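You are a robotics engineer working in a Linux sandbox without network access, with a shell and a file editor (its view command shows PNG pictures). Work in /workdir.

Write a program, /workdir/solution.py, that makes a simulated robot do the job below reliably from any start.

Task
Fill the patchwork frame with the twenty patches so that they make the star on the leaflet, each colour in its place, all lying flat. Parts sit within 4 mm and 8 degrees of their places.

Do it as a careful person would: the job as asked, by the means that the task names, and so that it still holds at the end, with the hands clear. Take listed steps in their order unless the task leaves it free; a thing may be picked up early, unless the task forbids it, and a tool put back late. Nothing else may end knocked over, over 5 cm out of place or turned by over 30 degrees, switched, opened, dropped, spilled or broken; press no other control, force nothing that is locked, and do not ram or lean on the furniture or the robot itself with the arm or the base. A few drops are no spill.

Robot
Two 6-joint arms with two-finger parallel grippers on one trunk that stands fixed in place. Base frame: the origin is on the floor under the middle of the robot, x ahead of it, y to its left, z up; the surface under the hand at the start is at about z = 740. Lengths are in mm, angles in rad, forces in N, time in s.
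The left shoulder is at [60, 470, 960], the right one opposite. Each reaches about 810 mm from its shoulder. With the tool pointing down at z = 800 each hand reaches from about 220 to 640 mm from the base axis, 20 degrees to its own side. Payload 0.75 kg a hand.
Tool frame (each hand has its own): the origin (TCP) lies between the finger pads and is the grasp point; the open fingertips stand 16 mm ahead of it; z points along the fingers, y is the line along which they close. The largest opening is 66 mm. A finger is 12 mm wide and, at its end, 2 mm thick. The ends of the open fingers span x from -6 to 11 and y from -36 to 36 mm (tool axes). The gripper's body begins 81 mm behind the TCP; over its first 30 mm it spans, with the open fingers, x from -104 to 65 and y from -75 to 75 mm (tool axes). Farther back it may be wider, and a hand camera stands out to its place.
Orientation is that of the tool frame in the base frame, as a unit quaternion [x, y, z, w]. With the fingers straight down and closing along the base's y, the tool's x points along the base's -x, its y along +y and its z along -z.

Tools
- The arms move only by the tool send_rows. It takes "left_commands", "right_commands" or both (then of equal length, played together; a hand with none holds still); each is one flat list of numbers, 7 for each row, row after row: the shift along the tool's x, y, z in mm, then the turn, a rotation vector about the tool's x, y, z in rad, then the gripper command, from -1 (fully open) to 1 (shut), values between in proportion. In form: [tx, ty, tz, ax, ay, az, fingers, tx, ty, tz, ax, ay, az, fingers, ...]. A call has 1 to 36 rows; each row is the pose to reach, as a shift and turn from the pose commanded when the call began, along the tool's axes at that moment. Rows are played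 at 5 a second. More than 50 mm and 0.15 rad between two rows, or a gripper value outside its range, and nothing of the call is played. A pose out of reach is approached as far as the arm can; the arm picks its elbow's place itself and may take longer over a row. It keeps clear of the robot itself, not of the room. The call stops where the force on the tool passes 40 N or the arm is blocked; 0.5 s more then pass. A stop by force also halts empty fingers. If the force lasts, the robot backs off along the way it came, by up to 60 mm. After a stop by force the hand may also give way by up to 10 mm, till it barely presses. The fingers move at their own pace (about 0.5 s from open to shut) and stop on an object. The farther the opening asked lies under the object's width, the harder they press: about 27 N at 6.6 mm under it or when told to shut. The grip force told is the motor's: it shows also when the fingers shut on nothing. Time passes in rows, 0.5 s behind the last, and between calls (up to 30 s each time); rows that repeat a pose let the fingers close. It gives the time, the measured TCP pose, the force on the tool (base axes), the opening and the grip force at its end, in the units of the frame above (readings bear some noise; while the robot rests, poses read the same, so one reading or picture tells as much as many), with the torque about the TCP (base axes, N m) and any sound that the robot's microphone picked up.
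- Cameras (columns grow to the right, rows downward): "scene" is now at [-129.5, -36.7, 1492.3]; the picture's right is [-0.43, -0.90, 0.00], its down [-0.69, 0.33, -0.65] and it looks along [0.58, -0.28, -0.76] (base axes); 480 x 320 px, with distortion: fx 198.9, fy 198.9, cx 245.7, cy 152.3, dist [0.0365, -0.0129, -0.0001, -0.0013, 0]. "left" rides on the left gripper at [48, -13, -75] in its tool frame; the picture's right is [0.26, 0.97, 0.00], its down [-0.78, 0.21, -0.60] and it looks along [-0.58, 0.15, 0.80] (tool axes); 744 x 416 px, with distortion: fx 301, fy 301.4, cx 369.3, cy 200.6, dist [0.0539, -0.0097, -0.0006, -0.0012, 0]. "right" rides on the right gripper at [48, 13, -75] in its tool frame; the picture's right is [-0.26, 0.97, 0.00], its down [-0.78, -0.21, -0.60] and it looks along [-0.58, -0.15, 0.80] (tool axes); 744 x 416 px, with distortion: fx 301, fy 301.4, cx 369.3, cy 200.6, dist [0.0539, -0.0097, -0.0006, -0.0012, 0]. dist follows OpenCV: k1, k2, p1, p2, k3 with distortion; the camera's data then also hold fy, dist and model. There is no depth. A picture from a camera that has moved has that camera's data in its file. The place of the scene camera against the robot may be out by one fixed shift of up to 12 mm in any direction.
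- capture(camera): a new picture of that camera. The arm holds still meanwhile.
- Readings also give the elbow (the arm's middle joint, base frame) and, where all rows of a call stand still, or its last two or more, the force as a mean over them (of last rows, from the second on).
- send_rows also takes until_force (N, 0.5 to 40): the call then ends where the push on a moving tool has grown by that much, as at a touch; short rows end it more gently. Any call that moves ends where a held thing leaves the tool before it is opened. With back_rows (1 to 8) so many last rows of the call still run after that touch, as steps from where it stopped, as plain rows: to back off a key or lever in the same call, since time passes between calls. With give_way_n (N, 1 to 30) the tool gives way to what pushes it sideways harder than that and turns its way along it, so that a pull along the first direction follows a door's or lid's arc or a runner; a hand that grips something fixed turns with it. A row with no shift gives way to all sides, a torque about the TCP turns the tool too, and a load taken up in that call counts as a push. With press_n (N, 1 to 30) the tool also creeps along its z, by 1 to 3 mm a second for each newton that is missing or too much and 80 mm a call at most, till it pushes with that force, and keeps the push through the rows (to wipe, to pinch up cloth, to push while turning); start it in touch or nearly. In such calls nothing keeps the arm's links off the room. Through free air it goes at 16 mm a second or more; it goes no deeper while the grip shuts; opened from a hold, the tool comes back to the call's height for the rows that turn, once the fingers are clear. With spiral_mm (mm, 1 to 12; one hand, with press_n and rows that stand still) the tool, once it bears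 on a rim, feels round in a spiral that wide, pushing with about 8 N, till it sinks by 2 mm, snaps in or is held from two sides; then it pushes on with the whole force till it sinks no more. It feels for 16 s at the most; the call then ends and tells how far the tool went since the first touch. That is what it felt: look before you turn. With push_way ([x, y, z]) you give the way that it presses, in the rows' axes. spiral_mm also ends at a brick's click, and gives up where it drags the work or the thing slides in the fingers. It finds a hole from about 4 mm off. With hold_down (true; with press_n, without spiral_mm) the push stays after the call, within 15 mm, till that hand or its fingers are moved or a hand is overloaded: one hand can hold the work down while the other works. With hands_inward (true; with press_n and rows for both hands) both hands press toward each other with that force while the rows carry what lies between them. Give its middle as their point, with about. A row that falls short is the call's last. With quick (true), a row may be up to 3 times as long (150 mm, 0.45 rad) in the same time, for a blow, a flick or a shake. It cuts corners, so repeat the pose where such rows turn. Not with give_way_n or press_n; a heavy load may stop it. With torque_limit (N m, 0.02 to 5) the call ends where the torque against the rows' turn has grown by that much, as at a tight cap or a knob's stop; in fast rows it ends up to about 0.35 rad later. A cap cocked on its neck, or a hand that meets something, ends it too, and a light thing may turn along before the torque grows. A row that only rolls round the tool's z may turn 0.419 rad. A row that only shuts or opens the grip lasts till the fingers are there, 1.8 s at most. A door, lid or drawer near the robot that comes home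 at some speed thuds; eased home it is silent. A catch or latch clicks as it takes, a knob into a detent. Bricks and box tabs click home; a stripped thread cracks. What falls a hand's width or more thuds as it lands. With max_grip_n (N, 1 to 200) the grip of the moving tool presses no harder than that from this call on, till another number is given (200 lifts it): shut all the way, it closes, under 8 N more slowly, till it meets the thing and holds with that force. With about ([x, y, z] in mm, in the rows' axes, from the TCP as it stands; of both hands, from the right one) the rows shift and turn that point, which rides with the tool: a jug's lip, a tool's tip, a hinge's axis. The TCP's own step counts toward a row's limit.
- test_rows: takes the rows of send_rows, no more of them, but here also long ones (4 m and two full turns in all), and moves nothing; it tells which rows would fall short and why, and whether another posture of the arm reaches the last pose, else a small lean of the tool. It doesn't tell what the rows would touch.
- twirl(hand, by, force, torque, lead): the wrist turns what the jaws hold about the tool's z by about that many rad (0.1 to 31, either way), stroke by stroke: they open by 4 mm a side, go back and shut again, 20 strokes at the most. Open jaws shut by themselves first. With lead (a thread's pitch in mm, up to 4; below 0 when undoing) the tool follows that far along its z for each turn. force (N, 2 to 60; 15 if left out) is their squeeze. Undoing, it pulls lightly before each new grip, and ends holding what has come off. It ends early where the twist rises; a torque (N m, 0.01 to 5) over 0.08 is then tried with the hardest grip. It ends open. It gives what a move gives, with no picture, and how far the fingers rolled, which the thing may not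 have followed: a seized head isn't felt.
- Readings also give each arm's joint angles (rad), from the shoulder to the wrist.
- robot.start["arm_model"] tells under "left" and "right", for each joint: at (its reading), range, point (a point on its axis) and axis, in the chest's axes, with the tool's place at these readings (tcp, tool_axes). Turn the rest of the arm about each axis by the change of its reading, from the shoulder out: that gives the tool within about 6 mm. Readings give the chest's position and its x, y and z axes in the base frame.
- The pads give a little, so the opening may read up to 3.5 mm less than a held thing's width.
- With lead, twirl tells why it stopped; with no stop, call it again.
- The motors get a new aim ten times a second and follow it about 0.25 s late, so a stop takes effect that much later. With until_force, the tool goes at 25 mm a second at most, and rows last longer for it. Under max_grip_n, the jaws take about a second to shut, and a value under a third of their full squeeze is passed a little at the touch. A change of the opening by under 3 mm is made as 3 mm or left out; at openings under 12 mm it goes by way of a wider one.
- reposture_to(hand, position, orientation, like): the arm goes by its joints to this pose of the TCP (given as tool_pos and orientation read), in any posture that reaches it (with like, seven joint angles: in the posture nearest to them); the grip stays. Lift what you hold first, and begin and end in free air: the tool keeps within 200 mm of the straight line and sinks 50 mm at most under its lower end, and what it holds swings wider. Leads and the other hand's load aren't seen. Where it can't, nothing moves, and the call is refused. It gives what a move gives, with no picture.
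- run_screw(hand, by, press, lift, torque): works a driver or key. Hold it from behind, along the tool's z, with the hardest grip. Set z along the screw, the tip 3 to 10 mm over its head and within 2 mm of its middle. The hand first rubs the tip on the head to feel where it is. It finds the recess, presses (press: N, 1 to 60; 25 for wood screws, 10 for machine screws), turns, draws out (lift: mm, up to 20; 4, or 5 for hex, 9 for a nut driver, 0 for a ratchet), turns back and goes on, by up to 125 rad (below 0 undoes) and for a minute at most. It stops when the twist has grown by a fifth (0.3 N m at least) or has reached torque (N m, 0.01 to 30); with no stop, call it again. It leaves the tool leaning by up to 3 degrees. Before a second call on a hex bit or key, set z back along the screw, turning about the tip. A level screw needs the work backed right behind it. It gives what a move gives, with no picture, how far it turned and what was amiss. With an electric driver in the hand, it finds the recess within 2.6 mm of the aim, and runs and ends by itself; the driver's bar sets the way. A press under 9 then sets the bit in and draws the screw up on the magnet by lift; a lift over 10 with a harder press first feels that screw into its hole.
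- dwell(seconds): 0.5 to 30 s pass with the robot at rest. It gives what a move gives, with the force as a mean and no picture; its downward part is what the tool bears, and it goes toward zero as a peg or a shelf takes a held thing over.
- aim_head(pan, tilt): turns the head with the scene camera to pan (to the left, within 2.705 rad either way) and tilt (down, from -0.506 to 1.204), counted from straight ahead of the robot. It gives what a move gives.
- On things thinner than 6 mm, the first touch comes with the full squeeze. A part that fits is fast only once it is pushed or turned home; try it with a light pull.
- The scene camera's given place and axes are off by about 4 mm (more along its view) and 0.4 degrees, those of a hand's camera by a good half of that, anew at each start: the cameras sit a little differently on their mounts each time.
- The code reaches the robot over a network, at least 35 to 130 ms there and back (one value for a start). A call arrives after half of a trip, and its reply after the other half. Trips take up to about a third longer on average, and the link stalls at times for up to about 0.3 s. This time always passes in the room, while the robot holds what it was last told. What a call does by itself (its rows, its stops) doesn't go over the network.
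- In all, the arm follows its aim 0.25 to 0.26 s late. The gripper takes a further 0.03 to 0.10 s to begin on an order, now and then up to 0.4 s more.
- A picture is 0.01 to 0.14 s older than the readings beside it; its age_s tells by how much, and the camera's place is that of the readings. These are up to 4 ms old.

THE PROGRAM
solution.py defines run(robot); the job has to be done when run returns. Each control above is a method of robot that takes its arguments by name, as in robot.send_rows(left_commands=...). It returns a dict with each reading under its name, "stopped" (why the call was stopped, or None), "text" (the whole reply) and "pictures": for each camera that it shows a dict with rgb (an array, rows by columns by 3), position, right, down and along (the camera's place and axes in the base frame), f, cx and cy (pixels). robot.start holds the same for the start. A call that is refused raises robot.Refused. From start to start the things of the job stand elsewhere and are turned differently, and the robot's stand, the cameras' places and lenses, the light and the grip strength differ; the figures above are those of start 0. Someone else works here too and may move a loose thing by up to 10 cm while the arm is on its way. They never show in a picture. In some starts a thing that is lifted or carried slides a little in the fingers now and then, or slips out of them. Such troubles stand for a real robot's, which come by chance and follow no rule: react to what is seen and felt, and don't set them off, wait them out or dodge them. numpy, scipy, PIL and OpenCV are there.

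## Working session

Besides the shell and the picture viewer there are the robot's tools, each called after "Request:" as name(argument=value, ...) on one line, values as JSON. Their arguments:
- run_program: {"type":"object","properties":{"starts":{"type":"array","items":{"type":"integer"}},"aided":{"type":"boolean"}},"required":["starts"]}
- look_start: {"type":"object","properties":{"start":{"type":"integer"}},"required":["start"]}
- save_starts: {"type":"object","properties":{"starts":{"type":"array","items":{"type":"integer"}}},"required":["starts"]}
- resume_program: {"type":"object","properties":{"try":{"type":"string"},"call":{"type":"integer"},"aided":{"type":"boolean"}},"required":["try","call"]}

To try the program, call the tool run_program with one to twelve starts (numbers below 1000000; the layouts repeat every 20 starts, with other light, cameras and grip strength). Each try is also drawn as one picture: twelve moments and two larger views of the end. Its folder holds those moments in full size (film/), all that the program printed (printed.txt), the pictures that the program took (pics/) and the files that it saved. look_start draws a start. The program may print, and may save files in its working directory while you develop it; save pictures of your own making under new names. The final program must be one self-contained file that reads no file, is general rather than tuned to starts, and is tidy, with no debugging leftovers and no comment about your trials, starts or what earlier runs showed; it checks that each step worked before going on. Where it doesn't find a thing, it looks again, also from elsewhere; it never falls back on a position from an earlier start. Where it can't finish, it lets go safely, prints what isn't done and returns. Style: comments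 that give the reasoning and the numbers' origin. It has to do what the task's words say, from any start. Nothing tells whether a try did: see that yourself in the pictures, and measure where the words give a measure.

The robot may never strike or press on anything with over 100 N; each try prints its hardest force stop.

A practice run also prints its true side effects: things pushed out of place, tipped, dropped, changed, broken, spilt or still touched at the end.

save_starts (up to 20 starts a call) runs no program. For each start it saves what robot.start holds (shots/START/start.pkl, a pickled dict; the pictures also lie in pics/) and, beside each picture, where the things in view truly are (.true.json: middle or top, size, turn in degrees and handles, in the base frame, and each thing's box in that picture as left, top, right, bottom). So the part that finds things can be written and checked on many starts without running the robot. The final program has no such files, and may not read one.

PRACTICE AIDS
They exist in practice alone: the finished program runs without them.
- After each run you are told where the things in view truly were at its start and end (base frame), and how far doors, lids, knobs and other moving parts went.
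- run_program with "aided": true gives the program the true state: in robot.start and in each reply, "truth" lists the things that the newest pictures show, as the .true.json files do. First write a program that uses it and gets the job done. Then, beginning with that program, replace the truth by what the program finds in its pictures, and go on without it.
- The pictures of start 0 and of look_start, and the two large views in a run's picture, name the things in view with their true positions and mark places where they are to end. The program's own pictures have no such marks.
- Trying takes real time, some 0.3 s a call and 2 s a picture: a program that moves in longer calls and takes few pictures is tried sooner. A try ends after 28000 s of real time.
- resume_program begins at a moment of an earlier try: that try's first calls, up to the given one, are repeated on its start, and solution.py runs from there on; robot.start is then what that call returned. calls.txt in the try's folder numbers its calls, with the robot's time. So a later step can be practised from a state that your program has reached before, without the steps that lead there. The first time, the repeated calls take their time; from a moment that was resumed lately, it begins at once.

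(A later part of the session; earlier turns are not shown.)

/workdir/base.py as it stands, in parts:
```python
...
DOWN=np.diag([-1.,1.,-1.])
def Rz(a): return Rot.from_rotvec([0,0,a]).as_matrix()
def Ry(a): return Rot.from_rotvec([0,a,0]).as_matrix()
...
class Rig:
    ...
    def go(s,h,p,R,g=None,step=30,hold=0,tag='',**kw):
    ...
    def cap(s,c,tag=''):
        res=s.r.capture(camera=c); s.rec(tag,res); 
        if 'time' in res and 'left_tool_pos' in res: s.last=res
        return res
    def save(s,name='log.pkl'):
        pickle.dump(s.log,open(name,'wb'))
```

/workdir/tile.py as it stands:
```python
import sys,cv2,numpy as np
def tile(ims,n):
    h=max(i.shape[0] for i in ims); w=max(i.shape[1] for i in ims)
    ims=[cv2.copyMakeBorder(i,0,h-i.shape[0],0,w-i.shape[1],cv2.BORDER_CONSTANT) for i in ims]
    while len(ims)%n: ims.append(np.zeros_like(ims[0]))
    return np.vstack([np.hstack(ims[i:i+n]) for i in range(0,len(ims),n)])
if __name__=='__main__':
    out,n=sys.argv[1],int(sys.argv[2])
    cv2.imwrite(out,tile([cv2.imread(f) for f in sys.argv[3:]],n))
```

View /workdir/v/a.png

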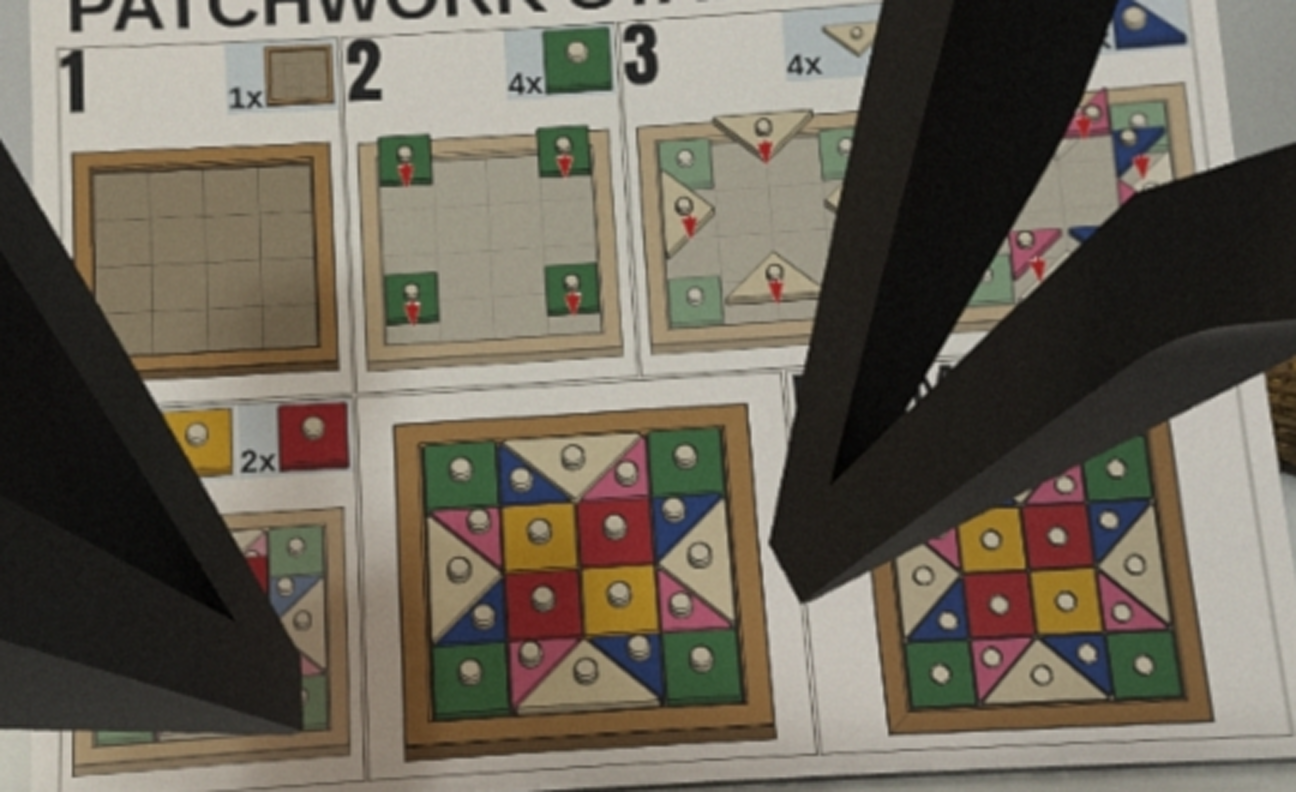

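View /workdir/v/b.png

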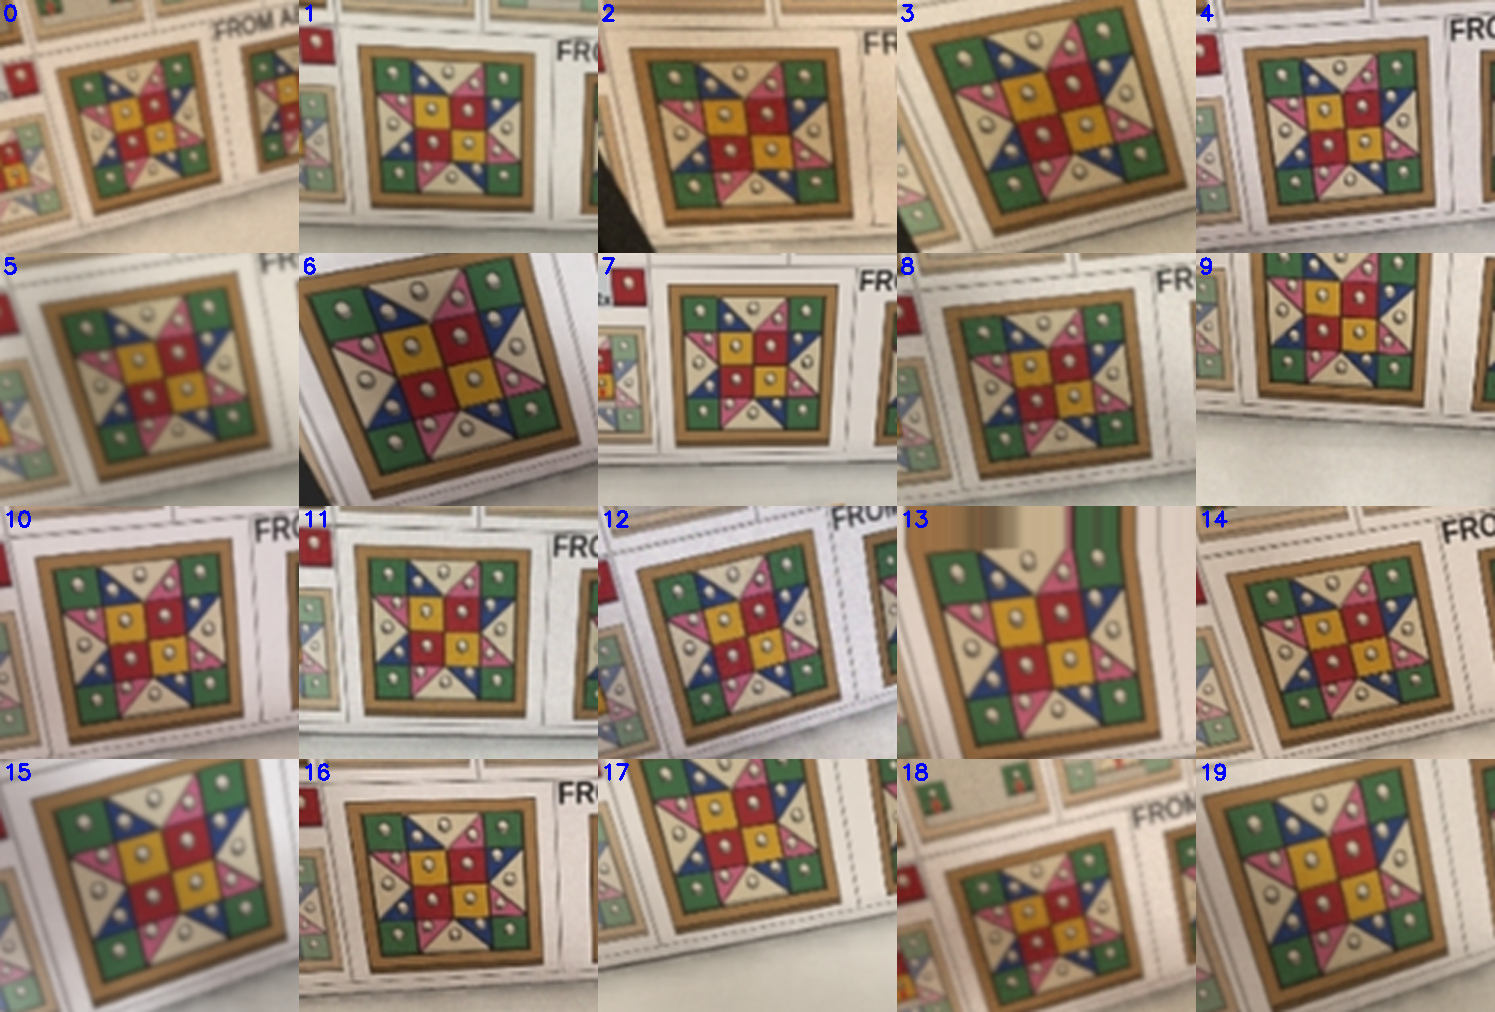

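```bash
cd /workdir
python3 - <<'E'
import cv2,numpy as np
a=cv2.imread('runs/003_start1/pics/004_right.png')
b=cv2.resize(a[0:360,210:600],None,fx=3,fy=3,interpolation=cv2.INTER_CUBIC)
cv2.imwrite('v/a.png',b)
from tile import tile
c=cv2.imread('runs/003_start1/pics/018_right.png')
ims=[cv2.resize(c[30:180,290:440],None,fx=4,fy=4,interpolation=cv2.INTER_CUBIC),cv2.resize(c[90:240,60:210],None,fx=4,fy=4,interpolation=cv2.INTER_CUBIC),cv2.resize(c[160:310,300:450],None,fx=4,fy=4,interpolation=cv2.INTER_CUBIC),cv2.resize(a[0:150,594:744],None,fx=4,fy=4,interpolation=cv2.INTER_CUBIC)]
cv2.imwrite('v/b.png',tile(ims,2))
E
```

```text
(no output)
```

View /workdir/v/a.png

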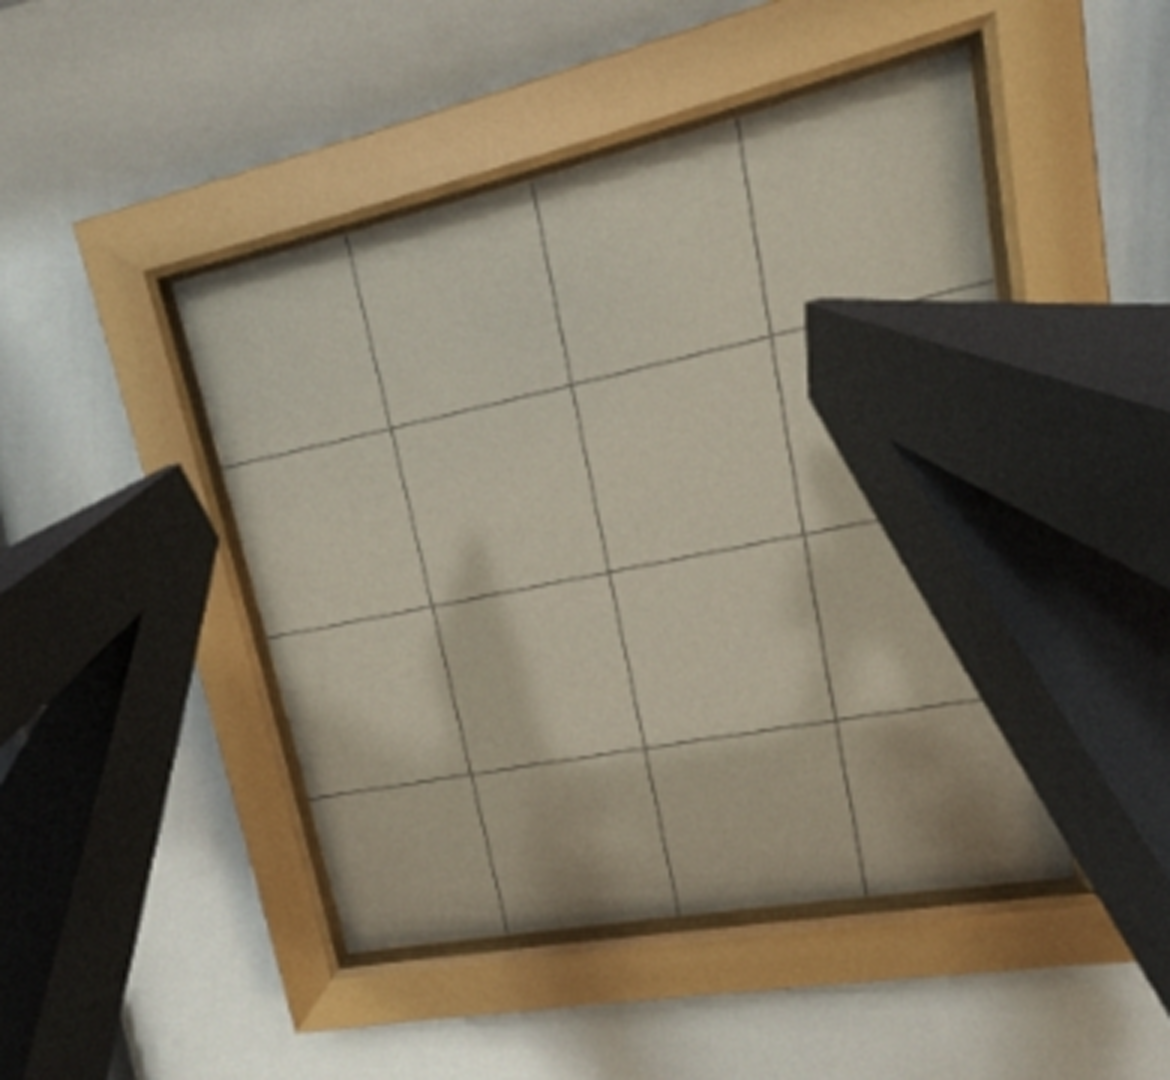

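View /workdir/v/b.png

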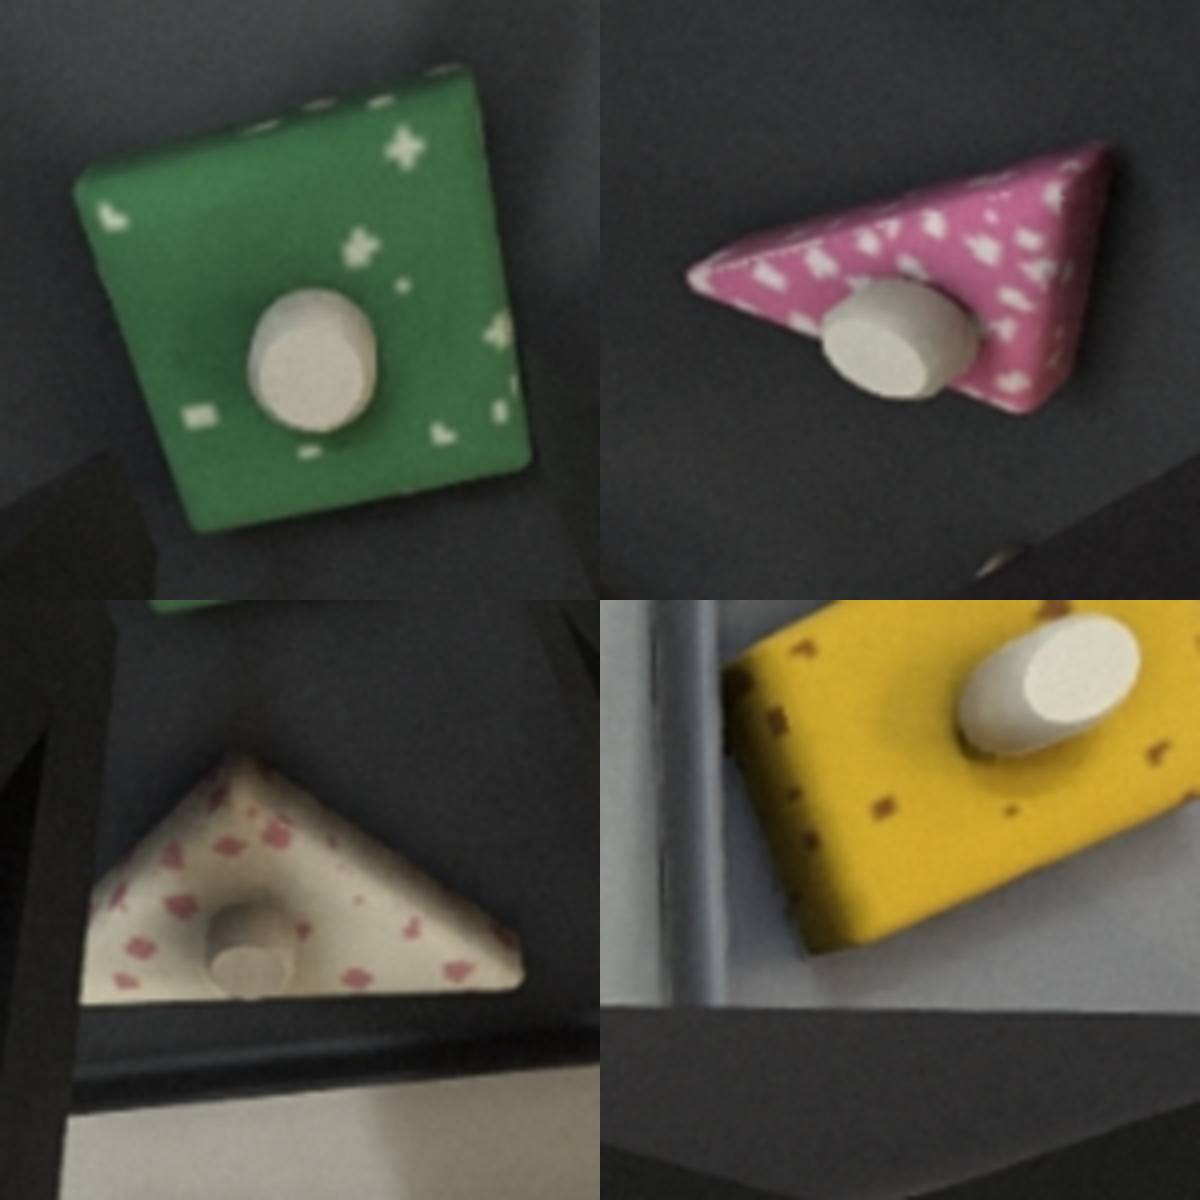

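```bash
cd /workdir; cat > fit0.py <<'E'
import numpy as np, cv2, json
from scipy.optimize import least_squares
from scipy.spatial.transform import Rotation as Rot
c=json.load(open('runs/003_start1/pics/004_right.json'))
K=np.array([[c['f'],0,c['cx']],[0,c['fy'],c['cy']],[0,0,1]]);D=np.array(c['dist'],float)
def px(x,y): return (210+(x+.5)/3-.5,(y+.5)/3-.5)
# picture down = +X, picture right = +Y
g={(-1,-1):(391,428),(-1,0):(571,385),(-1,1):(770,336),(0,-1):(433,606),(0,0):(609,572),(0,1):(803,535),(1,-1):(471,774),(1,0):(645,748),(1,1):(835,719)}
outer={(-1,-1):(75,224),(1,-1):(296,1032)}
ch={(-1,-1):(143,270),(1,-1):(333,978),(-1,1):(997,12)}
fl={(-1,-1):(174,290),(1,-1):(349,954),(-1,1):(972,48)}
lo={(-1,-1):(159,278),(1,-1):(339,967),(-1,1):(982,30)}
for h in (8,10,12,13):
  def res(x):
    P=[];U=[]
    for k,u in g.items(): P.append([k[0]*x[6],k[1]*x[6],0]);U.append(px(*u))
    for k,u in outer.items(): P.append([k[0]*95,k[1]*95,h]);U.append(px(*u))
    for k,u in ch.items(): P.append([k[0]*x[7],k[1]*x[7],h]);U.append(px(*u))
    for k,u in fl.items(): P.append([k[0]*x[8],k[1]*x[8],0]);U.append(px(*u))
    for k,u in lo.items(): P.append([k[0]*x[8],k[1]*x[8],x[9]]);U.append(px(*u))
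    return (cv2.projectPoints(np.array(P,float),x[:3],x[3:6],K,D)[0][:,0]-U).ravel()
  R=np.array([c['right'],c['down'],c['along']]); t=-R@(np.array(c['position'])-[337,-74,744])
  s=least_squares(res,[*Rot.from_matrix(R).as_rotvec(),*t,40,83,81,8])
  R2=Rot.from_rotvec(s.x[:3]).as_matrix()
  print(h,s.x[6:],np.std(s.fun),-R2.T@s.x[3:6],np.array(c['position'])-[337,-74,744],np.degrees(Rot.from_matrix(R2.T@R).as_rotvec()))
E
python3 fit0.py
cat > e2.py <<'E'
def run(robot):
    g=Rig(robot)
    T=robot.start['truth']
    fr=np.array([t for t in T if 'frame' in t['name']][0]['centre'])
    rng=np.random.default_rng(0)
    def free(h):
        return {'left':[300,330,950],'right':[300,-450,950]}[h]
    g.go('left',free('left'),DOWN)
    for h in ('right','left'):
        g.go(h,[fr[0],fr[1],900],DOWN,g=-1)
        for i in range(26):
            yaw=(-1 if h=='left' else 1)*0.9+rng.uniform(-1.3,1.3); tilt=rng.uniform(0,0.45) if i%2 else 0
            z=rng.uniform(815,860) if i%2 else rng.uniform(800,830)
            R=Rz(yaw)@Ry(tilt)@DOWN
            p=np.array([fr[0],fr[1],z])+Rz(yaw)@np.array([rng.uniform(-50,10),rng.uniform(-30,30),0])
            g.go(h,p,R,hold=3,tag='view'); g.cap(h,'view')
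        # small steps
        R=Rz((-1 if h=='left' else 1)*0.6)@DOWN; p=np.array([fr[0]-30,fr[1],805.])
        g.go(h,p,R,hold=3,tag='step'); g.cap(h,'step')
        for ax in range(3):
            for s in [2]*6+[-2]*9+[2]*3:
                p=p+np.eye(3)[ax]*s*(1.5 if ax==2 else 1)
                g.go(h,p,R,hold=1,tag='step')
                if h=='right': g.cap(h,'step')
        g.go(h,[fr[0],fr[1],900],DOWN)
        g.go(h,free(h),DOWN)
    g.save()
E
cat base.py e2.py > solution.py
```

```text
8 [40.17145151 82.4908736  80.59260029  6.60006205] 0.4066167804069149 [-27.90564336  13.68699678 194.83767906] [-28.6  15.2 206.2] [-3.61915894 -0.96844641  0.75080311]
10 [40.57194018 82.56569373 81.35997985  6.75008789] 0.4566224084171785 [-28.22105286  14.0101623  196.7722061 ] [-28.6  15.2 206.2] [-3.67754639 -0.99316359  0.76974339]
12 [40.97350607 82.64707909 82.13229     6.90097006] 0.5392850532893441 [-28.4961961   14.31511021 198.72454059] [-28.6  15.2 206.2] [-3.73041206 -1.00697873  0.78838359]
13 [41.17475205 82.69020706 82.52051912  6.97645215] 0.58890277821842 [-28.61838235  14.45963326 199.70787711] [-28.6  15.2 206.2] [-3.75450781 -1.00980125  0.79756082]
```

Request:
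run_program(starts=[2,5], aided=true)

```text
start 2: the program ran to its end; ended at 274 s after 277 calls; force stops 0; side effects: none; picture: runs/004_start2/film.png
truly, at the start (base frame, mm): patchwork frame middle [407.0, -151.0, 748.0], turned -90.0 degrees; square patch middle [442.0, -319.0, 755.0], turned -178.0 degrees; large triangle patch middle [508.0, -453.0, 755.0], turned -91.0 degrees; small triangle patch middle [296.0, -397.0, 755.0], turned -83.0 degrees; small triangle patch middle [295.0, 208.0, 755.0], turned 179.0 degrees; square patch middle [280.0, -294.0, 755.0], turned -92.0 degrees; square patch middle [444.0, 194.0, 755.0], turned 84.0 degrees; large triangle patch middle [508.0, -337.0, 755.0], turned -96.0 degrees; small triangle patch middle [287.0, 137.0, 755.0], turned 84.0 degrees; small triangle patch middle [370.0, -469.0, 755.0], turned -3.0 degrees; square patch middle [354.0, 51.0, 755.0], turned 168.0 degrees; square patch middle [371.0, 202.0, 755.0], turned -94.0 degrees; large triangle patch middle [510.0, 36.0, 755.0], turned 69.0 degrees; small triangle patch middle [366.0, -321.0, 755.0], turned -174.0 degrees; small triangle patch middle [435.0, -431.0, 755.0], turned 136.0 degrees; square patch middle [294.0, -471.0, 755.0], turned -87.0 degrees
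truly, at the end (base frame, mm): patchwork frame middle [407.0, -151.0, 748.0], turned -90.0 degrees; square patch middle [442.0, -319.0, 755.0], turned -178.0 degrees; large triangle patch middle [508.0, -453.0, 755.0], turned -91.0 degrees; small triangle patch middle [296.0, -397.0, 755.0], turned -83.0 degrees; small triangle patch middle [295.0, 208.0, 755.0], turned 179.0 degrees; square patch middle [280.0, -294.0, 755.0], turned -92.0 degrees; square patch middle [444.0, 194.0, 755.0], turned 84.0 degrees; large triangle patch middle [508.0, -337.0, 755.0], turned -96.0 degrees; small triangle patch middle [287.0, 137.0, 755.0], turned 84.0 degrees; small triangle patch middle [370.0, -469.0, 755.0], turned -3.0 degrees; square patch middle [354.0, 51.0, 755.0], turned 168.0 degrees; square patch middle [371.0, 202.0, 755.0], turned -94.0 degrees; large triangle patch middle [510.0, 36.0, 755.0], turned 69.0 degrees; small triangle patch middle [366.0, -321.0, 755.0], turned -174.0 degrees; small triangle patch middle [435.0, -431.0, 755.0], turned 136.0 degrees; square patch middle [294.0, -471.0, 755.0], turned -87.0 degrees
 -16.6] F [2.2, -4.2, -0.7] w 66.1 0.1 None [] 0.2s
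step left t 252.5 cmd [ 377. -151.  811.] err [-30.6 136.3  -4.6] [ -9.1  -2.1 -16.7] F [2.9, -5.3, -2.0] w 66.1 0.1 None [] 0.3s
step left t 253.5 cmd [ 377. -151.  814.] err [-31.5 137.7  -7.9] [ -8.7  -1.9 -16.6] F [2.8, -4.3, -2.3] w 66.1 0.0 None [] 0.3s
step left t 254.5 cmd [ 377. -151.  817.] err [-31.3 137.6  -7. ] [ -8.8  -2.  -16.6] F [3.2, -4.8, -1.5] w 66.1 0.0 None [] 0.3s
step left t 255.5 cmd [ 377. -151.  820.] err [-31.6 138.3  -8.4] [ -8.7  -2.  -16.6] F [2.7, -5.6, -2.1] w 66.1 0.1 None [] 0.4s
step left t 256.5 cmd [ 377. -151.  823.] err [-31.9 138.7  -8.9] [ -8.7  -1.9 -16.6] F [2.0, -4.8, -2.7] w 66.1 0.0 None [] 0.3s
step left t 257.5 cmd [ 377. -151.  820.] err [-31.3 138.   -5.8] [ -8.9  -2.1 -16.6] F [4.0, -6.2, -1.7] w 66.1 0.1 None [] 0.3s
step left t 258.5 cmd [ 377. -151.  817.] err [-30.7 137.4  -2.6] [ -9.   -2.2 -16.7] F [1.4, -3.5, -1.1] w 66.1 0.0 None [] 0.3s
step left t 259.5 cmd [ 377. -151.  814.] err [-30.2 136.5   0.3] [ -9.3  -2.4 -16.6] F [0.9, -1.9, 0.6] w 66.1 0.0 None [] 0.3s
step left t 260.5 cmd [ 377. -151.  811.] err [-29.8 136.    3.3] [ -9.3  -2.5 -16.6] F [-0.2, 0.6, 1.4] w 66.1 0.2 None [] 0.3s
step left t 261.5 cmd [ 377. -151.  808.] err [-29.5 136.    5.5] [ -9.5  -2.6 -16.6] F [-2.7, 4.2, 1.7] w 66.1 0.0 None [] 0.3s
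step left t 262.4 cmd [ 377. -151.  805.] err [-29.2 135.6   6.4] [ -9.5  -2.7 -16.6] F [-2.2, 2.4, 1.6] w 66.1 0.1 None [] 0.3s
step left t 263.4 cmd [ 377. -151.  802.] err [-28.7 135.2   6.2] [ -9.5  -2.7 -16.4] F [-3.1, 3.4, 1.4] w 66.1 0.0 None [] 0.3s
step left t 264.4 cmd [ 377. -151.  799.] err [-29.1 135.7   4.3] [ -9.3  -2.4 -16.5] F [-3.5, 5.6, 0.8] w 66.1 0.0 None [] 0.3s
step left t 265.5 cmd [ 377. -151.  796.] err [-28.8 135.4   4.8] [ -9.3  -2.4 -16.5] F [-3.3, 4.3, 1.9] w 66.1 0.1 None [] 0.3s
step left t 266.4 cmd [ 377. -151.  799.] err [-28.8 135.4   1.8] [ -9.3  -2.4 -16.5] F [0.2, 0.5, 1.3] w 66.1 0.1 None [] 0.3s
step left t 267.4 cmd [ 377. -151.  802.] err [-29.6 136.5  -1.2] [ -9.   -2.3 -16.6] F [-1.8, 3.1, -0.4] w 66.1 0.1 None [] 0.3s
step left t 268.4 cmd [ 377. -151.  805.] err [-29.9 137.   -4.1] [ -8.8  -2.1 -16.6] F [-0.8, 0.9, -1.0] w 66.1 0.0 None [] 0.3s
 left t 270.0 cmd [ 407. -151.  900.] err [-36.1 146.  -12.3] [ -8.3  -1.5 -17.2] F [-0.2, -0.5, -3.0] w 66.1 0.2 None [] 0.6s
 left t 274.0 cmd [300 330 950] err [105.6 149.8 -84.7] [-10.8  -2.4 -16.5] F [-3.4, -1.1, 0.4] w 66.1 0.1 None [] 1.1s

start 5: the program ran to its end; ended at 269 s after 277 calls; force stops 0; side effects: none; picture: runs/004_start5/film.png
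truly, at the start (base frame, mm): patchwork frame middle [419.0, -53.0, 748.0], turned -89.0 degrees; square patch middle [492.0, -219.0, 755.0], turned -178.0 degrees; large triangle patch middle [558.0, -353.0, 755.0], turned -91.0 degrees; small triangle patch middle [394.0, -289.0, 755.0], turned 175.0 degrees; small triangle patch middle [319.0, 298.0, 755.0], turned -177.0 degrees; square patch middle [344.0, -219.0, 755.0], turned 178.0 degrees; square patch middle [469.0, 294.0, 755.0], turned 87.0 degrees; large triangle patch middle [577.0, -248.0, 755.0], turned 132.0 degrees; small triangle patch middle [457.0, 223.0, 755.0], turned 53.0 degrees; small triangle patch middle [420.0, -369.0, 755.0], turned -3.0 degrees; square patch middle [324.0, 207.0, 755.0], turned 22.0 degrees; square patch middle [395.0, 297.0, 755.0], turned -90.0 degrees; large triangle patch middle [529.0, 157.0, 755.0], turned -96.0 degrees; small triangle patch middle [416.0, -221.0, 755.0], turned -174.0 degrees; small triangle patch middle [494.0, -369.0, 755.0], turned 5.0 degrees; square patch middle [344.0, -371.0, 755.0], turned -87.0 degrees
truly, at the end (base frame, mm): patchwork frame middle [473.0, -25.0, 748.0], turned -90.0 degrees; square patch middle [492.0, -219.0, 755.0], turned -178.0 degrees; large triangle patch middle [558.0, -353.0, 755.0], turned -91.0 degrees; small triangle patch middle [394.0, -289.0, 755.0], turned 175.0 degrees; small triangle patch middle [319.0, 298.0, 755.0], turned -177.0 degrees; square patch middle [344.0, -219.0, 755.0], turned 178.0 degrees; square patch middle [469.0, 294.0, 755.0], turned 87.0 degrees; large triangle patch middle [577.0, -248.0, 755.0], turned 132.0 degrees; small triangle patch middle [457.0, 223.0, 755.0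], turned 53.0 degrees; small triangle patch middle [420.0, -369.0, 755.0], turned -3.0 degrees; square patch middle [324.0, 207.0, 755.0], turned 22.0 degrees; square patch middle [395.0, 297.0, 755.0], turned -90.0 degrees; large triangle patch middle [529.0, 157.0, 755.0], turned -96.0 degrees; small triangle patch middle [416.0, -221.0, 755.0], turned -174.0 degrees; small triangle patch middle [494.0, -369.0, 755.0], turned 5.0 degrees; square patch middle [344.0, -371.0, 755.0], turned -87.0 degrees
d [389. -53. 808.] err [-15.9  54.2 -12.5] [ -9.2  -2.9 -16.3] F [1.4, -2.3, -0.8] w 66.0 0.0 None [] 0.3s
step left t 248.6 cmd [389. -53. 811.] err [-16.5  54.8 -15.9] [ -9.   -2.7 -16.3] F [3.1, -4.5, -1.5] w 66.0 0.0 None [] 0.3s
step left t 249.6 cmd [389. -53. 814.] err [-17.9  56.7 -19.2] [ -8.6  -2.4 -16.4] F [2.1, -3.9, -3.1] w 66.0 0.0 None [] 0.3s
step left t 250.6 cmd [389. -53. 817.] err [-17.8  57.1 -20.1] [ -8.6  -2.4 -16.4] F [1.8, -4.4, -2.7] w 66.0 0.0 None [] 0.3s
step left t 251.6 cmd [389. -53. 820.] err [-17.9  57.7 -19.7] [ -8.6  -2.4 -16.4] F [2.3, -5.4, -2.5] w 66.0 0.2 None [] 0.4s
step left t 252.6 cmd [389. -53. 823.] err [-16.7  57.5 -18.7] [ -8.9  -2.6 -16.3] F [3.5, -6.4, -2.6] w 66.0 0.1 None [] 0.3s
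step left t 253.6 cmd [389. -53. 820.] err [-16.6  57.5 -15.6] [ -8.9  -2.6 -16.3] F [2.5, -4.5, -0.9] w 66.0 0.0 None [] 0.3s
step left t 254.6 cmd [389. -53. 817.] err [-15.9  56.7 -12.2] [ -9.1  -2.9 -16.3] F [2.1, -2.6, -0.6] w 66.0 0.0 None [] 0.3s
step left t 255.5 cmd [389. -53. 814.] err [-15.   55.5  -9.2] [ -9.4  -3.1 -16.2] F [0.6, -1.7, 0.5] w 66.0 0.2 None [] 0.3s
step left t 256.5 cmd [389. -53. 811.] err [-14.3  54.9  -6. ] [ -9.6  -3.3 -16.2] F [-1.6, 1.7, 1.4] w 66.0 0.1 None [] 0.3s
step left t 257.5 cmd [389. -53. 808.] err [-14.4  55.   -4.6] [ -9.6  -3.3 -16.2] F [-2.3, 2.1, 0.7] w 66.0 0.1 None [] 0.3s
step left t 258.5 cmd [389. -53. 805.] err [-14.6  55.5  -6. ] [ -9.4  -3.1 -16.2] F [-3.5, 3.8, 0.7] w 66.0 0.1 None [] 0.3s
step left t 259.5 cmd [389. -53. 802.] err [-14.3  55.3  -5.8] [ -9.4  -3.1 -16.2] F [-3.0, 4.1, 0.2] w 66.0 0.0 None [] 0.2s
step left t 260.4 cmd [389. -53. 799.] err [-14.3  55.1  -6.3] [ -9.3  -3.2 -16.2] F [-3.1, 4.6, 2.0] w 66.0 0.1 None [] 0.3s
step left t 261.4 cmd [389. -53. 796.] err [-13.7  55.   -6.5] [ -9.2  -3.2 -16.1] F [-3.5, 4.2, 1.9] w 66.0 0.0 None [] 0.3s
step left t 262.4 cmd [389. -53. 799.] err [-13.7  54.9  -9.5] [ -9.2  -3.2 -16.1] F [-1.4, 0.9, 0.7] w 66.0 0.0 None [] 0.3s
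step left t 263.4 cmd [389. -53. 802.] err [-14.6  55.6 -12.6] [ -9.   -2.9 -16.2] F [-0.2, 0.8, -1.2] w 66.0 0.0 None [] 0.3s
step left t 264.4 cmd [389. -53. 805.] err [-15.2  56.2 -15.8] [ -8.9  -2.8 -16.2] F [1.2, -2.0, -0.2] w 66.0 0.1 None [] 0.3s
 left t 266.1 cmd [419. -53. 900.] err [-22.8  63.3 -23.1] [ -8.5  -1.8 -16.7] F [0.4, -0.4, -2.1] w 66.0 0.0 None [] 0.6s
 left t 269.4 cmd [300 330 950] err [ 92.7  79.3 -83.2] [-10.5  -2.6 -16. ] F [3.3, 0.0, -1.2] w 66.0 0.1 None [] 0.9s
```

```bash
cd /workdir; ls runs
```

```text
002_start1
003_start1
004_start2
004_start5
```

```bash
cd /workdir; python3 - <<'E'
import json,numpy as np
L=np.array([60,470]);R=np.array([60,-470])
for i in range(20):
    t=json.load(open(f'shots/{i}/pics/000_scene.true.json'))['things']
    f=[x for x in t if 'frame' in x['name']][0]
    c=np.array(f['centre'][:2]); a=np.radians(f['yaw']); M=np.array([[np.cos(a),-np.sin(a)],[np.sin(a),np.cos(a)]])
    cells=np.array([c+M@[x,y] for x in(-60,-20,20,60) for y in (-60,-20,20,60)])
    dr=np.linalg.norm(cells-R,axis=1); dl=np.linalg.norm(cells-L,axis=1)
    p=np.array([x['centre'][:2] for x in t if 'frame' not in x['name']])
    pr=np.linalg.norm(p-R,axis=1); pl=np.linalg.norm(p-L,axis=1)
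    m=np.minimum(pr,pl)
    print(i,c,'cells R max %.0f L min %.0f best max %.0f'%(dr.max(),dl.min(),np.minimum(dr,dl).max()),' patches best',np.sort(m)[::-1][:4].round(),p[m.argmax()],'min',m.min().round())
E
grep -n "left" runs/004_start2/printed.txt | head -8 | cut -c1-150;  grep "step right" runs/004_start2/printed.txt | cut -c12-100 | head -56; ls runs/004_start2/film
```

```text
0 [ 533. -149.] cells R max 655 L min 696 best max 655  patches best [688. 589. 573. 564.] [610.  56.] min 336.0
1 [337. -74.] cells R max 567 L min 532 best max 567  patches best [577. 484. 471. 453.] [508. 107.] min 239.0
2 [ 407. -151.] cells R max 556 L min 630 best max 556  patches best [625. 512. 473. 467.] [510.  36.] min 234.0
3 [501. -35.] cells R max 702 L min 590 best max 681  patches best [609. 550. 512. 500.] [572. 140.] min 301.0
4 [ 495. -140.] cells R max 630 L min 666 best max 630  patches best [639. 559. 554. 523.] [541.  49.] min 295.0
5 [419. -53.] cells R max 635 L min 551 best max 623  patches best [564. 563. 512. 500.] [529. 157.] min 301.0
6 [ 483. -136.] cells R max 623 L min 656 best max 623  patches best [642. 550. 523. 513.] [542.  46.] min 288.0
7 [ 516. -242.] cells R max 588 L min 765 best max 588  patches best [633. 619. 560. 523.] [532. -48.] min 274.0
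8 [352. -90.] cells R max 563 L min 550 best max 563  patches best [589. 498. 497. 490.] [518. 100.] min 280.0
9 [421. -37.] cells R max 649 L min 540 best max 620  patches best [547. 521. 477. 458.] [508. 157.] min 252.0
10 [ 363. -206.] cells R max 487 L min 662 best max 487  patches best [644. 510. 504. 483.] [508.   7.] min 217.0
11 [ 521. -140.] cells R max 652 L min 680 best max 652  patches best [680. 590. 582. 552.] [602.  59.] min 321.0
12 [460. -90.] cells R max 637 L min 605 best max 637  patches best [611. 542. 514. 512.] [541.  93.] min 299.0
13 [429. -29.] cells R max 659 L min 537 best max 629  patches best [572. 550. 526. 512.] [537. 154.] min 301.0
14 [ 446. -196.] cells R max 556 L min 691 best max 556  patches best [674. 582. 543. 531.] [630. 111.] min 282.0
15 [ 404. -195.] cells R max 524 L min 671 best max 524  patches best [644. 570. 553. 504.] [508.   7.] min 228.0
16 [ 431. -124.] cells R max 592 L min 618 best max 592  patches best [630. 539. 526. 503.] [540.  62.] min 287.0
17 [515. -84.] cells R max 681 L min 632 best max 681  patches best [670. 574. 558. 543.] [678. 211.] min 392.0
18 [ 403. -195.] cells R max 524 L min 667 best max 524  patches best [646. 554. 515. 464.] [506.  -2.] min 244.0
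19 [428. -97.] cells R max 608 L min 592 best max 608  patches best [564. 484. 480. 456.] [446.  59.] min 223.0
1: left t 1.8 cmd [300 330 950] err [ 0.3 -0.8 -0.5] [-0.1  0.2  0.1] F [2.5, -2.0, -1.3] w 66.1 0.1 None [] 0.5s
86: left t 142.8 cmd [ 407. -151.  900.] err [-25.7 132.7  14. ] [0.3 0.  0.1] F [-2.0, 3.7, 0.3] w 66.1 0.0 None [] 0.9s
87:view left t 147.1 cmd [ 418.9 -105.6  825.2] err [-31.7 131.1   2.2] [ 1.   0.4 -0. ] F [4.7, -6.2, -1.3] w 66.1 0.0 None [] 1.0s
88:view left t 149.0 cmd [ 377.1 -127.9  840.3] err [-10.5 143.8   8.1] [ -9.7  -0.3 -20.2] F [-0.9, 4.0, 0.9] w 66.1 0.0 None [] 0.5s
89:view left t 152.1 cmd [ 366.1 -168.3  806.8] err [-25.8 146.5   2.1] [ -8.8   0.3 -20.3] F [4.3, -6.3, -1.2] w 66.1 0.0 None [] 0.7s
90:view left t 154.6 cmd [ 386.3 -150.7  851.4] err [-24.4 140.7  10.5] [ -9.4  -0.4 -20.4] F [-2.8, 4.4, -0.2] w 66.1 0.2 None [] 0.6s
91:view left t 156.7 cmd [ 426.5 -128.   824.5] err [-21.  122.2  -3.4] [ -8.9   0.4 -20.3] F [5.8, -7.9, -2.0] w 66.1 0.0 None [] 0.5s
92:view left t 158.3 cmd [ 387.2 -158.8  841.7] err [-27.6 141.2  13.7] [ -9.5  -0.2 -20.6] F [-5.2, 8.5, -0.1] w 66.1 0.0 None [] 0.5s
t 75.5 cmd [ 377. -151.  805.] err [ 0.6 -2.1  2. ] [0.2 0.2 0.4] F [-2.5, -4.5, 0.3] w 6
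t 76.6 cmd [ 379. -151.  805.] err [-0.9 -1.4  1.2] [0.2 0.2 0.4] F [-3.7, -4.0, 1.1] w 6
t 77.7 cmd [ 381. -151.  805.] err [-1.4 -0.2  1.4] [0.  0.3 0.3] F [-3.7, -4.0, 1.4] w 6
t 78.8 cmd [ 383. -151.  805.] err [-2.1  1.   0.9] [0.  0.3 0.3] F [-4.0, -4.6, 0.4] w 6
t 79.9 cmd [ 385. -151.  805.] err [-2.9  1.2  1.4] [0.  0.3 0.2] F [-3.6, -3.4, 0.7] w 6
t 81.0 cmd [ 387. -151.  805.] err [-2.6  1.2  1.1] [0.  0.3 0.1] F [-3.7, -3.0, 1.6] w 6
t 82.1 cmd [ 389. -151.  805.] err [-2.6  1.5  1.1] [ 0.   0.3 -0.1] F [-3.6, -3.2, 1.0] 
t 83.2 cmd [ 387. -151.  805.] err [-0.4  1.6  1.2] [ 0.   0.3 -0.1] F [-1.4, -1.8, 0.3] 
t 84.3 cmd [ 385. -151.  805.] err [2.1 1.9 0.8] [ 0.3  0.2 -0.1] F [2.3, 1.7, 0.8] w 66.
t 85.4 cmd [ 383. -151.  805.] err [ 2.9  0.7 -0.5] [ 0.1  0.1 -0.1] F [1.9, 2.6, -0.2] w
t 86.5 cmd [ 381. -151.  805.] err [ 2.4  0.6 -2.5] [0.  0.4 0.1] F [3.0, 2.8, -1.7] w 66
t 87.6 cmd [ 379. -151.  805.] err [ 1.5 -0.9 -5.4] [-0.1  0.4 -0.1] F [4.3, 2.7, -2.1] w
t 88.7 cmd [ 377. -151.  805.] err [ 1.  -0.8 -5.8] [-0.1  0.4 -0.1] F [3.3, 2.6, -2.5] w
t 89.8 cmd [ 375. -151.  805.] err [ 1.7 -1.1 -4.9] [-0.1  0.4 -0.1] F [4.4, 4.5, -2.3] w
t 90.9 cmd [ 373. -151.  805.] err [ 1.8 -0.1 -5.2] [-0.1  0.4 -0.1] F [4.7, 4.3, -2.1] w
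t 92.0 cmd [ 371. -151.  805.] err [ 1.6 -0.2 -5.3] [-0.1  0.4 -0.1] F [4.3, 3.8, -2.2] w
t 93.1 cmd [ 373. -151.  805.] err [-0.5 -0.3 -5.2] [-0.1  0.4 -0.1] F [2.0, 2.3, -2.0] w
t 94.2 cmd [ 375. -151.  805.] err [-2.6 -0.7 -4.9] [-0.3  0.5 -0.1] F [-1.4, -0.9, -0.8]
t 95.3 cmd [ 377. -151.  805.] err [-4.2 -0.4 -3.9] [-0.3  0.6 -0.1] F [-2.8, -2.2, -1.9]
t 96.4 cmd [ 377. -149.  805.] err [-3.1 -1.6 -2.6] [-0.1  0.4 -0.1] F [-1.3, -2.3, -1.1]
t 97.5 cmd [ 377. -147.  805.] err [-1.3 -1.6 -0.4] [-0.1  0.2 -0.1] F [-1.2, -2.2, -0.5]
t 98.5 cmd [ 377. -145.  805.] err [-0.5 -2.7  0.5] [ 0.2  0.1 -0.1] F [-3.7, -4.0, -0.7]
t 99.7 cmd [ 377. -143.  805.] err [ 0.2 -2.   2.1] [ 0.2  0.1 -0.1] F [-2.3, -4.0, 1.2] 
t 100.7 cmd [ 377. -141.  805.] err [ 0.3 -2.1  1.5] [ 0.2  0.1 -0.1] F [-2.9, -3.6, 1.4]
t 101.8 cmd [ 377. -139.  805.] err [ 0.  -2.5  1.7] [ 0.2  0.1 -0.1] F [-4.4, -3.7, 1.1]
t 102.9 cmd [ 377. -141.  805.] err [ 0.1 -0.4  1.7] [ 0.2  0.1 -0.1] F [-1.5, -1.4, 0.4]
t 104.0 cmd [ 377. -143.  805.] err [0.4 1.9 1.7] [ 0.3 -0.  -0.1] F [0.0, 1.3, 1.0] w 66
t 105.1 cmd [ 377. -145.  805.] err [-0.5  3.2  0.5] [ 0.3 -0.  -0.1] F [1.2, 2.5, 0.3] w
t 106.2 cmd [ 377. -147.  805.] err [-0.7  4.  -0.7] [ 0.2  0.1 -0.1] F [2.1, 4.4, -1.0] 
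t 107.3 cmd [ 377. -149.  805.] err [-1.   2.9 -2.4] [ 0.1  0.1 -0.2] F [3.1, 4.1, -1.3] 
t 108.4 cmd [ 377. -151.  805.] err [-1.2  2.1 -3.9] [-0.1  0.3 -0.1] F [3.0, 4.2, -1.9] 
t 109.5 cmd [ 377. -153.  805.] err [-1.   2.3 -5.2] [-0.1  0.4 -0.1] F [3.7, 4.2, -2.3] 
t 110.6 cmd [ 377. -155.  805.] err [-0.4  1.6 -4.4] [-0.1  0.4 -0.1] F [4.2, 4.1, -2.0] 
t 111.7 cmd [ 377. -157.  805.] err [-0.8  1.9 -4.5] [-0.1  0.4 -0.1] F [4.4, 4.5, -2.8] 
t 112.8 cmd [ 377. -155.  805.] err [-0.8 -0.2 -4.4] [-0.1  0.4 -0.1] F [2.9, 2.7, -1.2] 
t 113.9 cmd [ 377. -153.  805.] err [-1.2 -2.6 -4.3] [-0.4  0.5 -0.1] F [-0.5, -0.9, -0.3
t 115.0 cmd [ 377. -151.  805.] err [-0.8 -3.8 -3.4] [-0.1  0.4 -0.1] F [-1.3, -1.9, -0.4
t 116.1 cmd [ 377. -151.  808.] err [-1.8 -3.9 -6.3] [-0.4  0.6  0.1] F [-1.5, -2.3, -1.8
t 117.2 cmd [ 377. -151.  811.] err [-2.4 -4.2 -8.4] [-0.7  0.8 -0.1] F [-0.7, -0.1, -1.9
t 118.3 cmd [ 377. -151.  814.] err [-2.5 -4.4 -9.3] [-0.7  0.8 -0.1] F [1.4, 0.1, -3.3] 
t 119.4 cmd [ 377. -151.  817.] err [-2.6 -4.2 -9.5] [-0.8  1.  -0.1] F [0.6, 0.0, -2.7] 
t 120.5 cmd [ 377. -151.  820.] err [-2.2 -3.7 -8.7] [-0.7  0.8 -0.1] F [1.0, -0.2, -2.5]
t 121.6 cmd [ 377. -151.  823.] err [-2.6 -4.1 -8.2] [-0.7  0.8  0.1] F [-0.4, -0.2, -3.3
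t 122.7 cmd [ 377. -151.  820.] err [-2.  -3.3 -5.2] [-0.5  0.7  0.1] F [-0.1, -0.8, -1.3
t 123.8 cmd [ 377. -151.  817.] err [-0.7 -2.2 -2. ] [-0.1  0.4  0.1] F [-1.0, -0.7, -0.7
t 124.9 cmd [ 377. -151.  814.] err [ 0.6 -0.7  1.2] [0.2 0.1 0.1] F [0.0, -1.4, 0.3] w 6
t 126.0 cmd [ 377. -151.  811.] err [ 1.2 -0.1  3.9] [ 0.4 -0.1  0.1] F [-1.7, -1.4, 1.8]
t 127.1 cmd [ 377. -151.  808.] err [2.  0.8 4.6] [ 0.6 -0.3  0.1] F [-0.7, -1.6, 0.7] w 
t 128.2 cmd [ 377. -151.  805.] err [2.5 1.  4.4] [ 0.6 -0.3  0.1] F [-0.9, -0.8, 1.7] w 
t 129.3 cmd [ 377. -151.  802.] err [2.2 1.2 4.4] [ 0.6 -0.3  0.1] F [-0.6, -1.2, 1.4] w 
t 130.4 cmd [ 377. -151.  799.] err [2.6 1.6 4.7] [ 0.6 -0.3  0.1] F [0.1, -0.6, 1.0] w 6
t 131.5 cmd [ 377. -151.  796.] err [3.  1.8 5.2] [ 0.6 -0.4  0.1] F [-0.6, -0.4, 0.7] w 
t 132.6 cmd [ 377. -151.  799.] err [2.1 1.3 2.2] [ 0.5 -0.3  0.1] F [-1.0, 0.3, 0.8] w 6
t 133.7 cmd [ 377. -151.  802.] err [ 1.1  0.4 -0.8] [ 0.3 -0.   0.1] F [0.7, 0.3, -0.7] 
t 134.8 cmd [ 377. -151.  805.] err [ 0.3 -0.5 -3.7] [-0.1  0.3  0.1] F [0.9, 0.4, -2.4] 
00_0s.png
01_21s.png
02_39s.png
03_58s.png
04_79s.png
05_95s.png
06_119s.png
07_143s.png
08_171s.png
09_205s.png
10_242s.png
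11_274s.png
```

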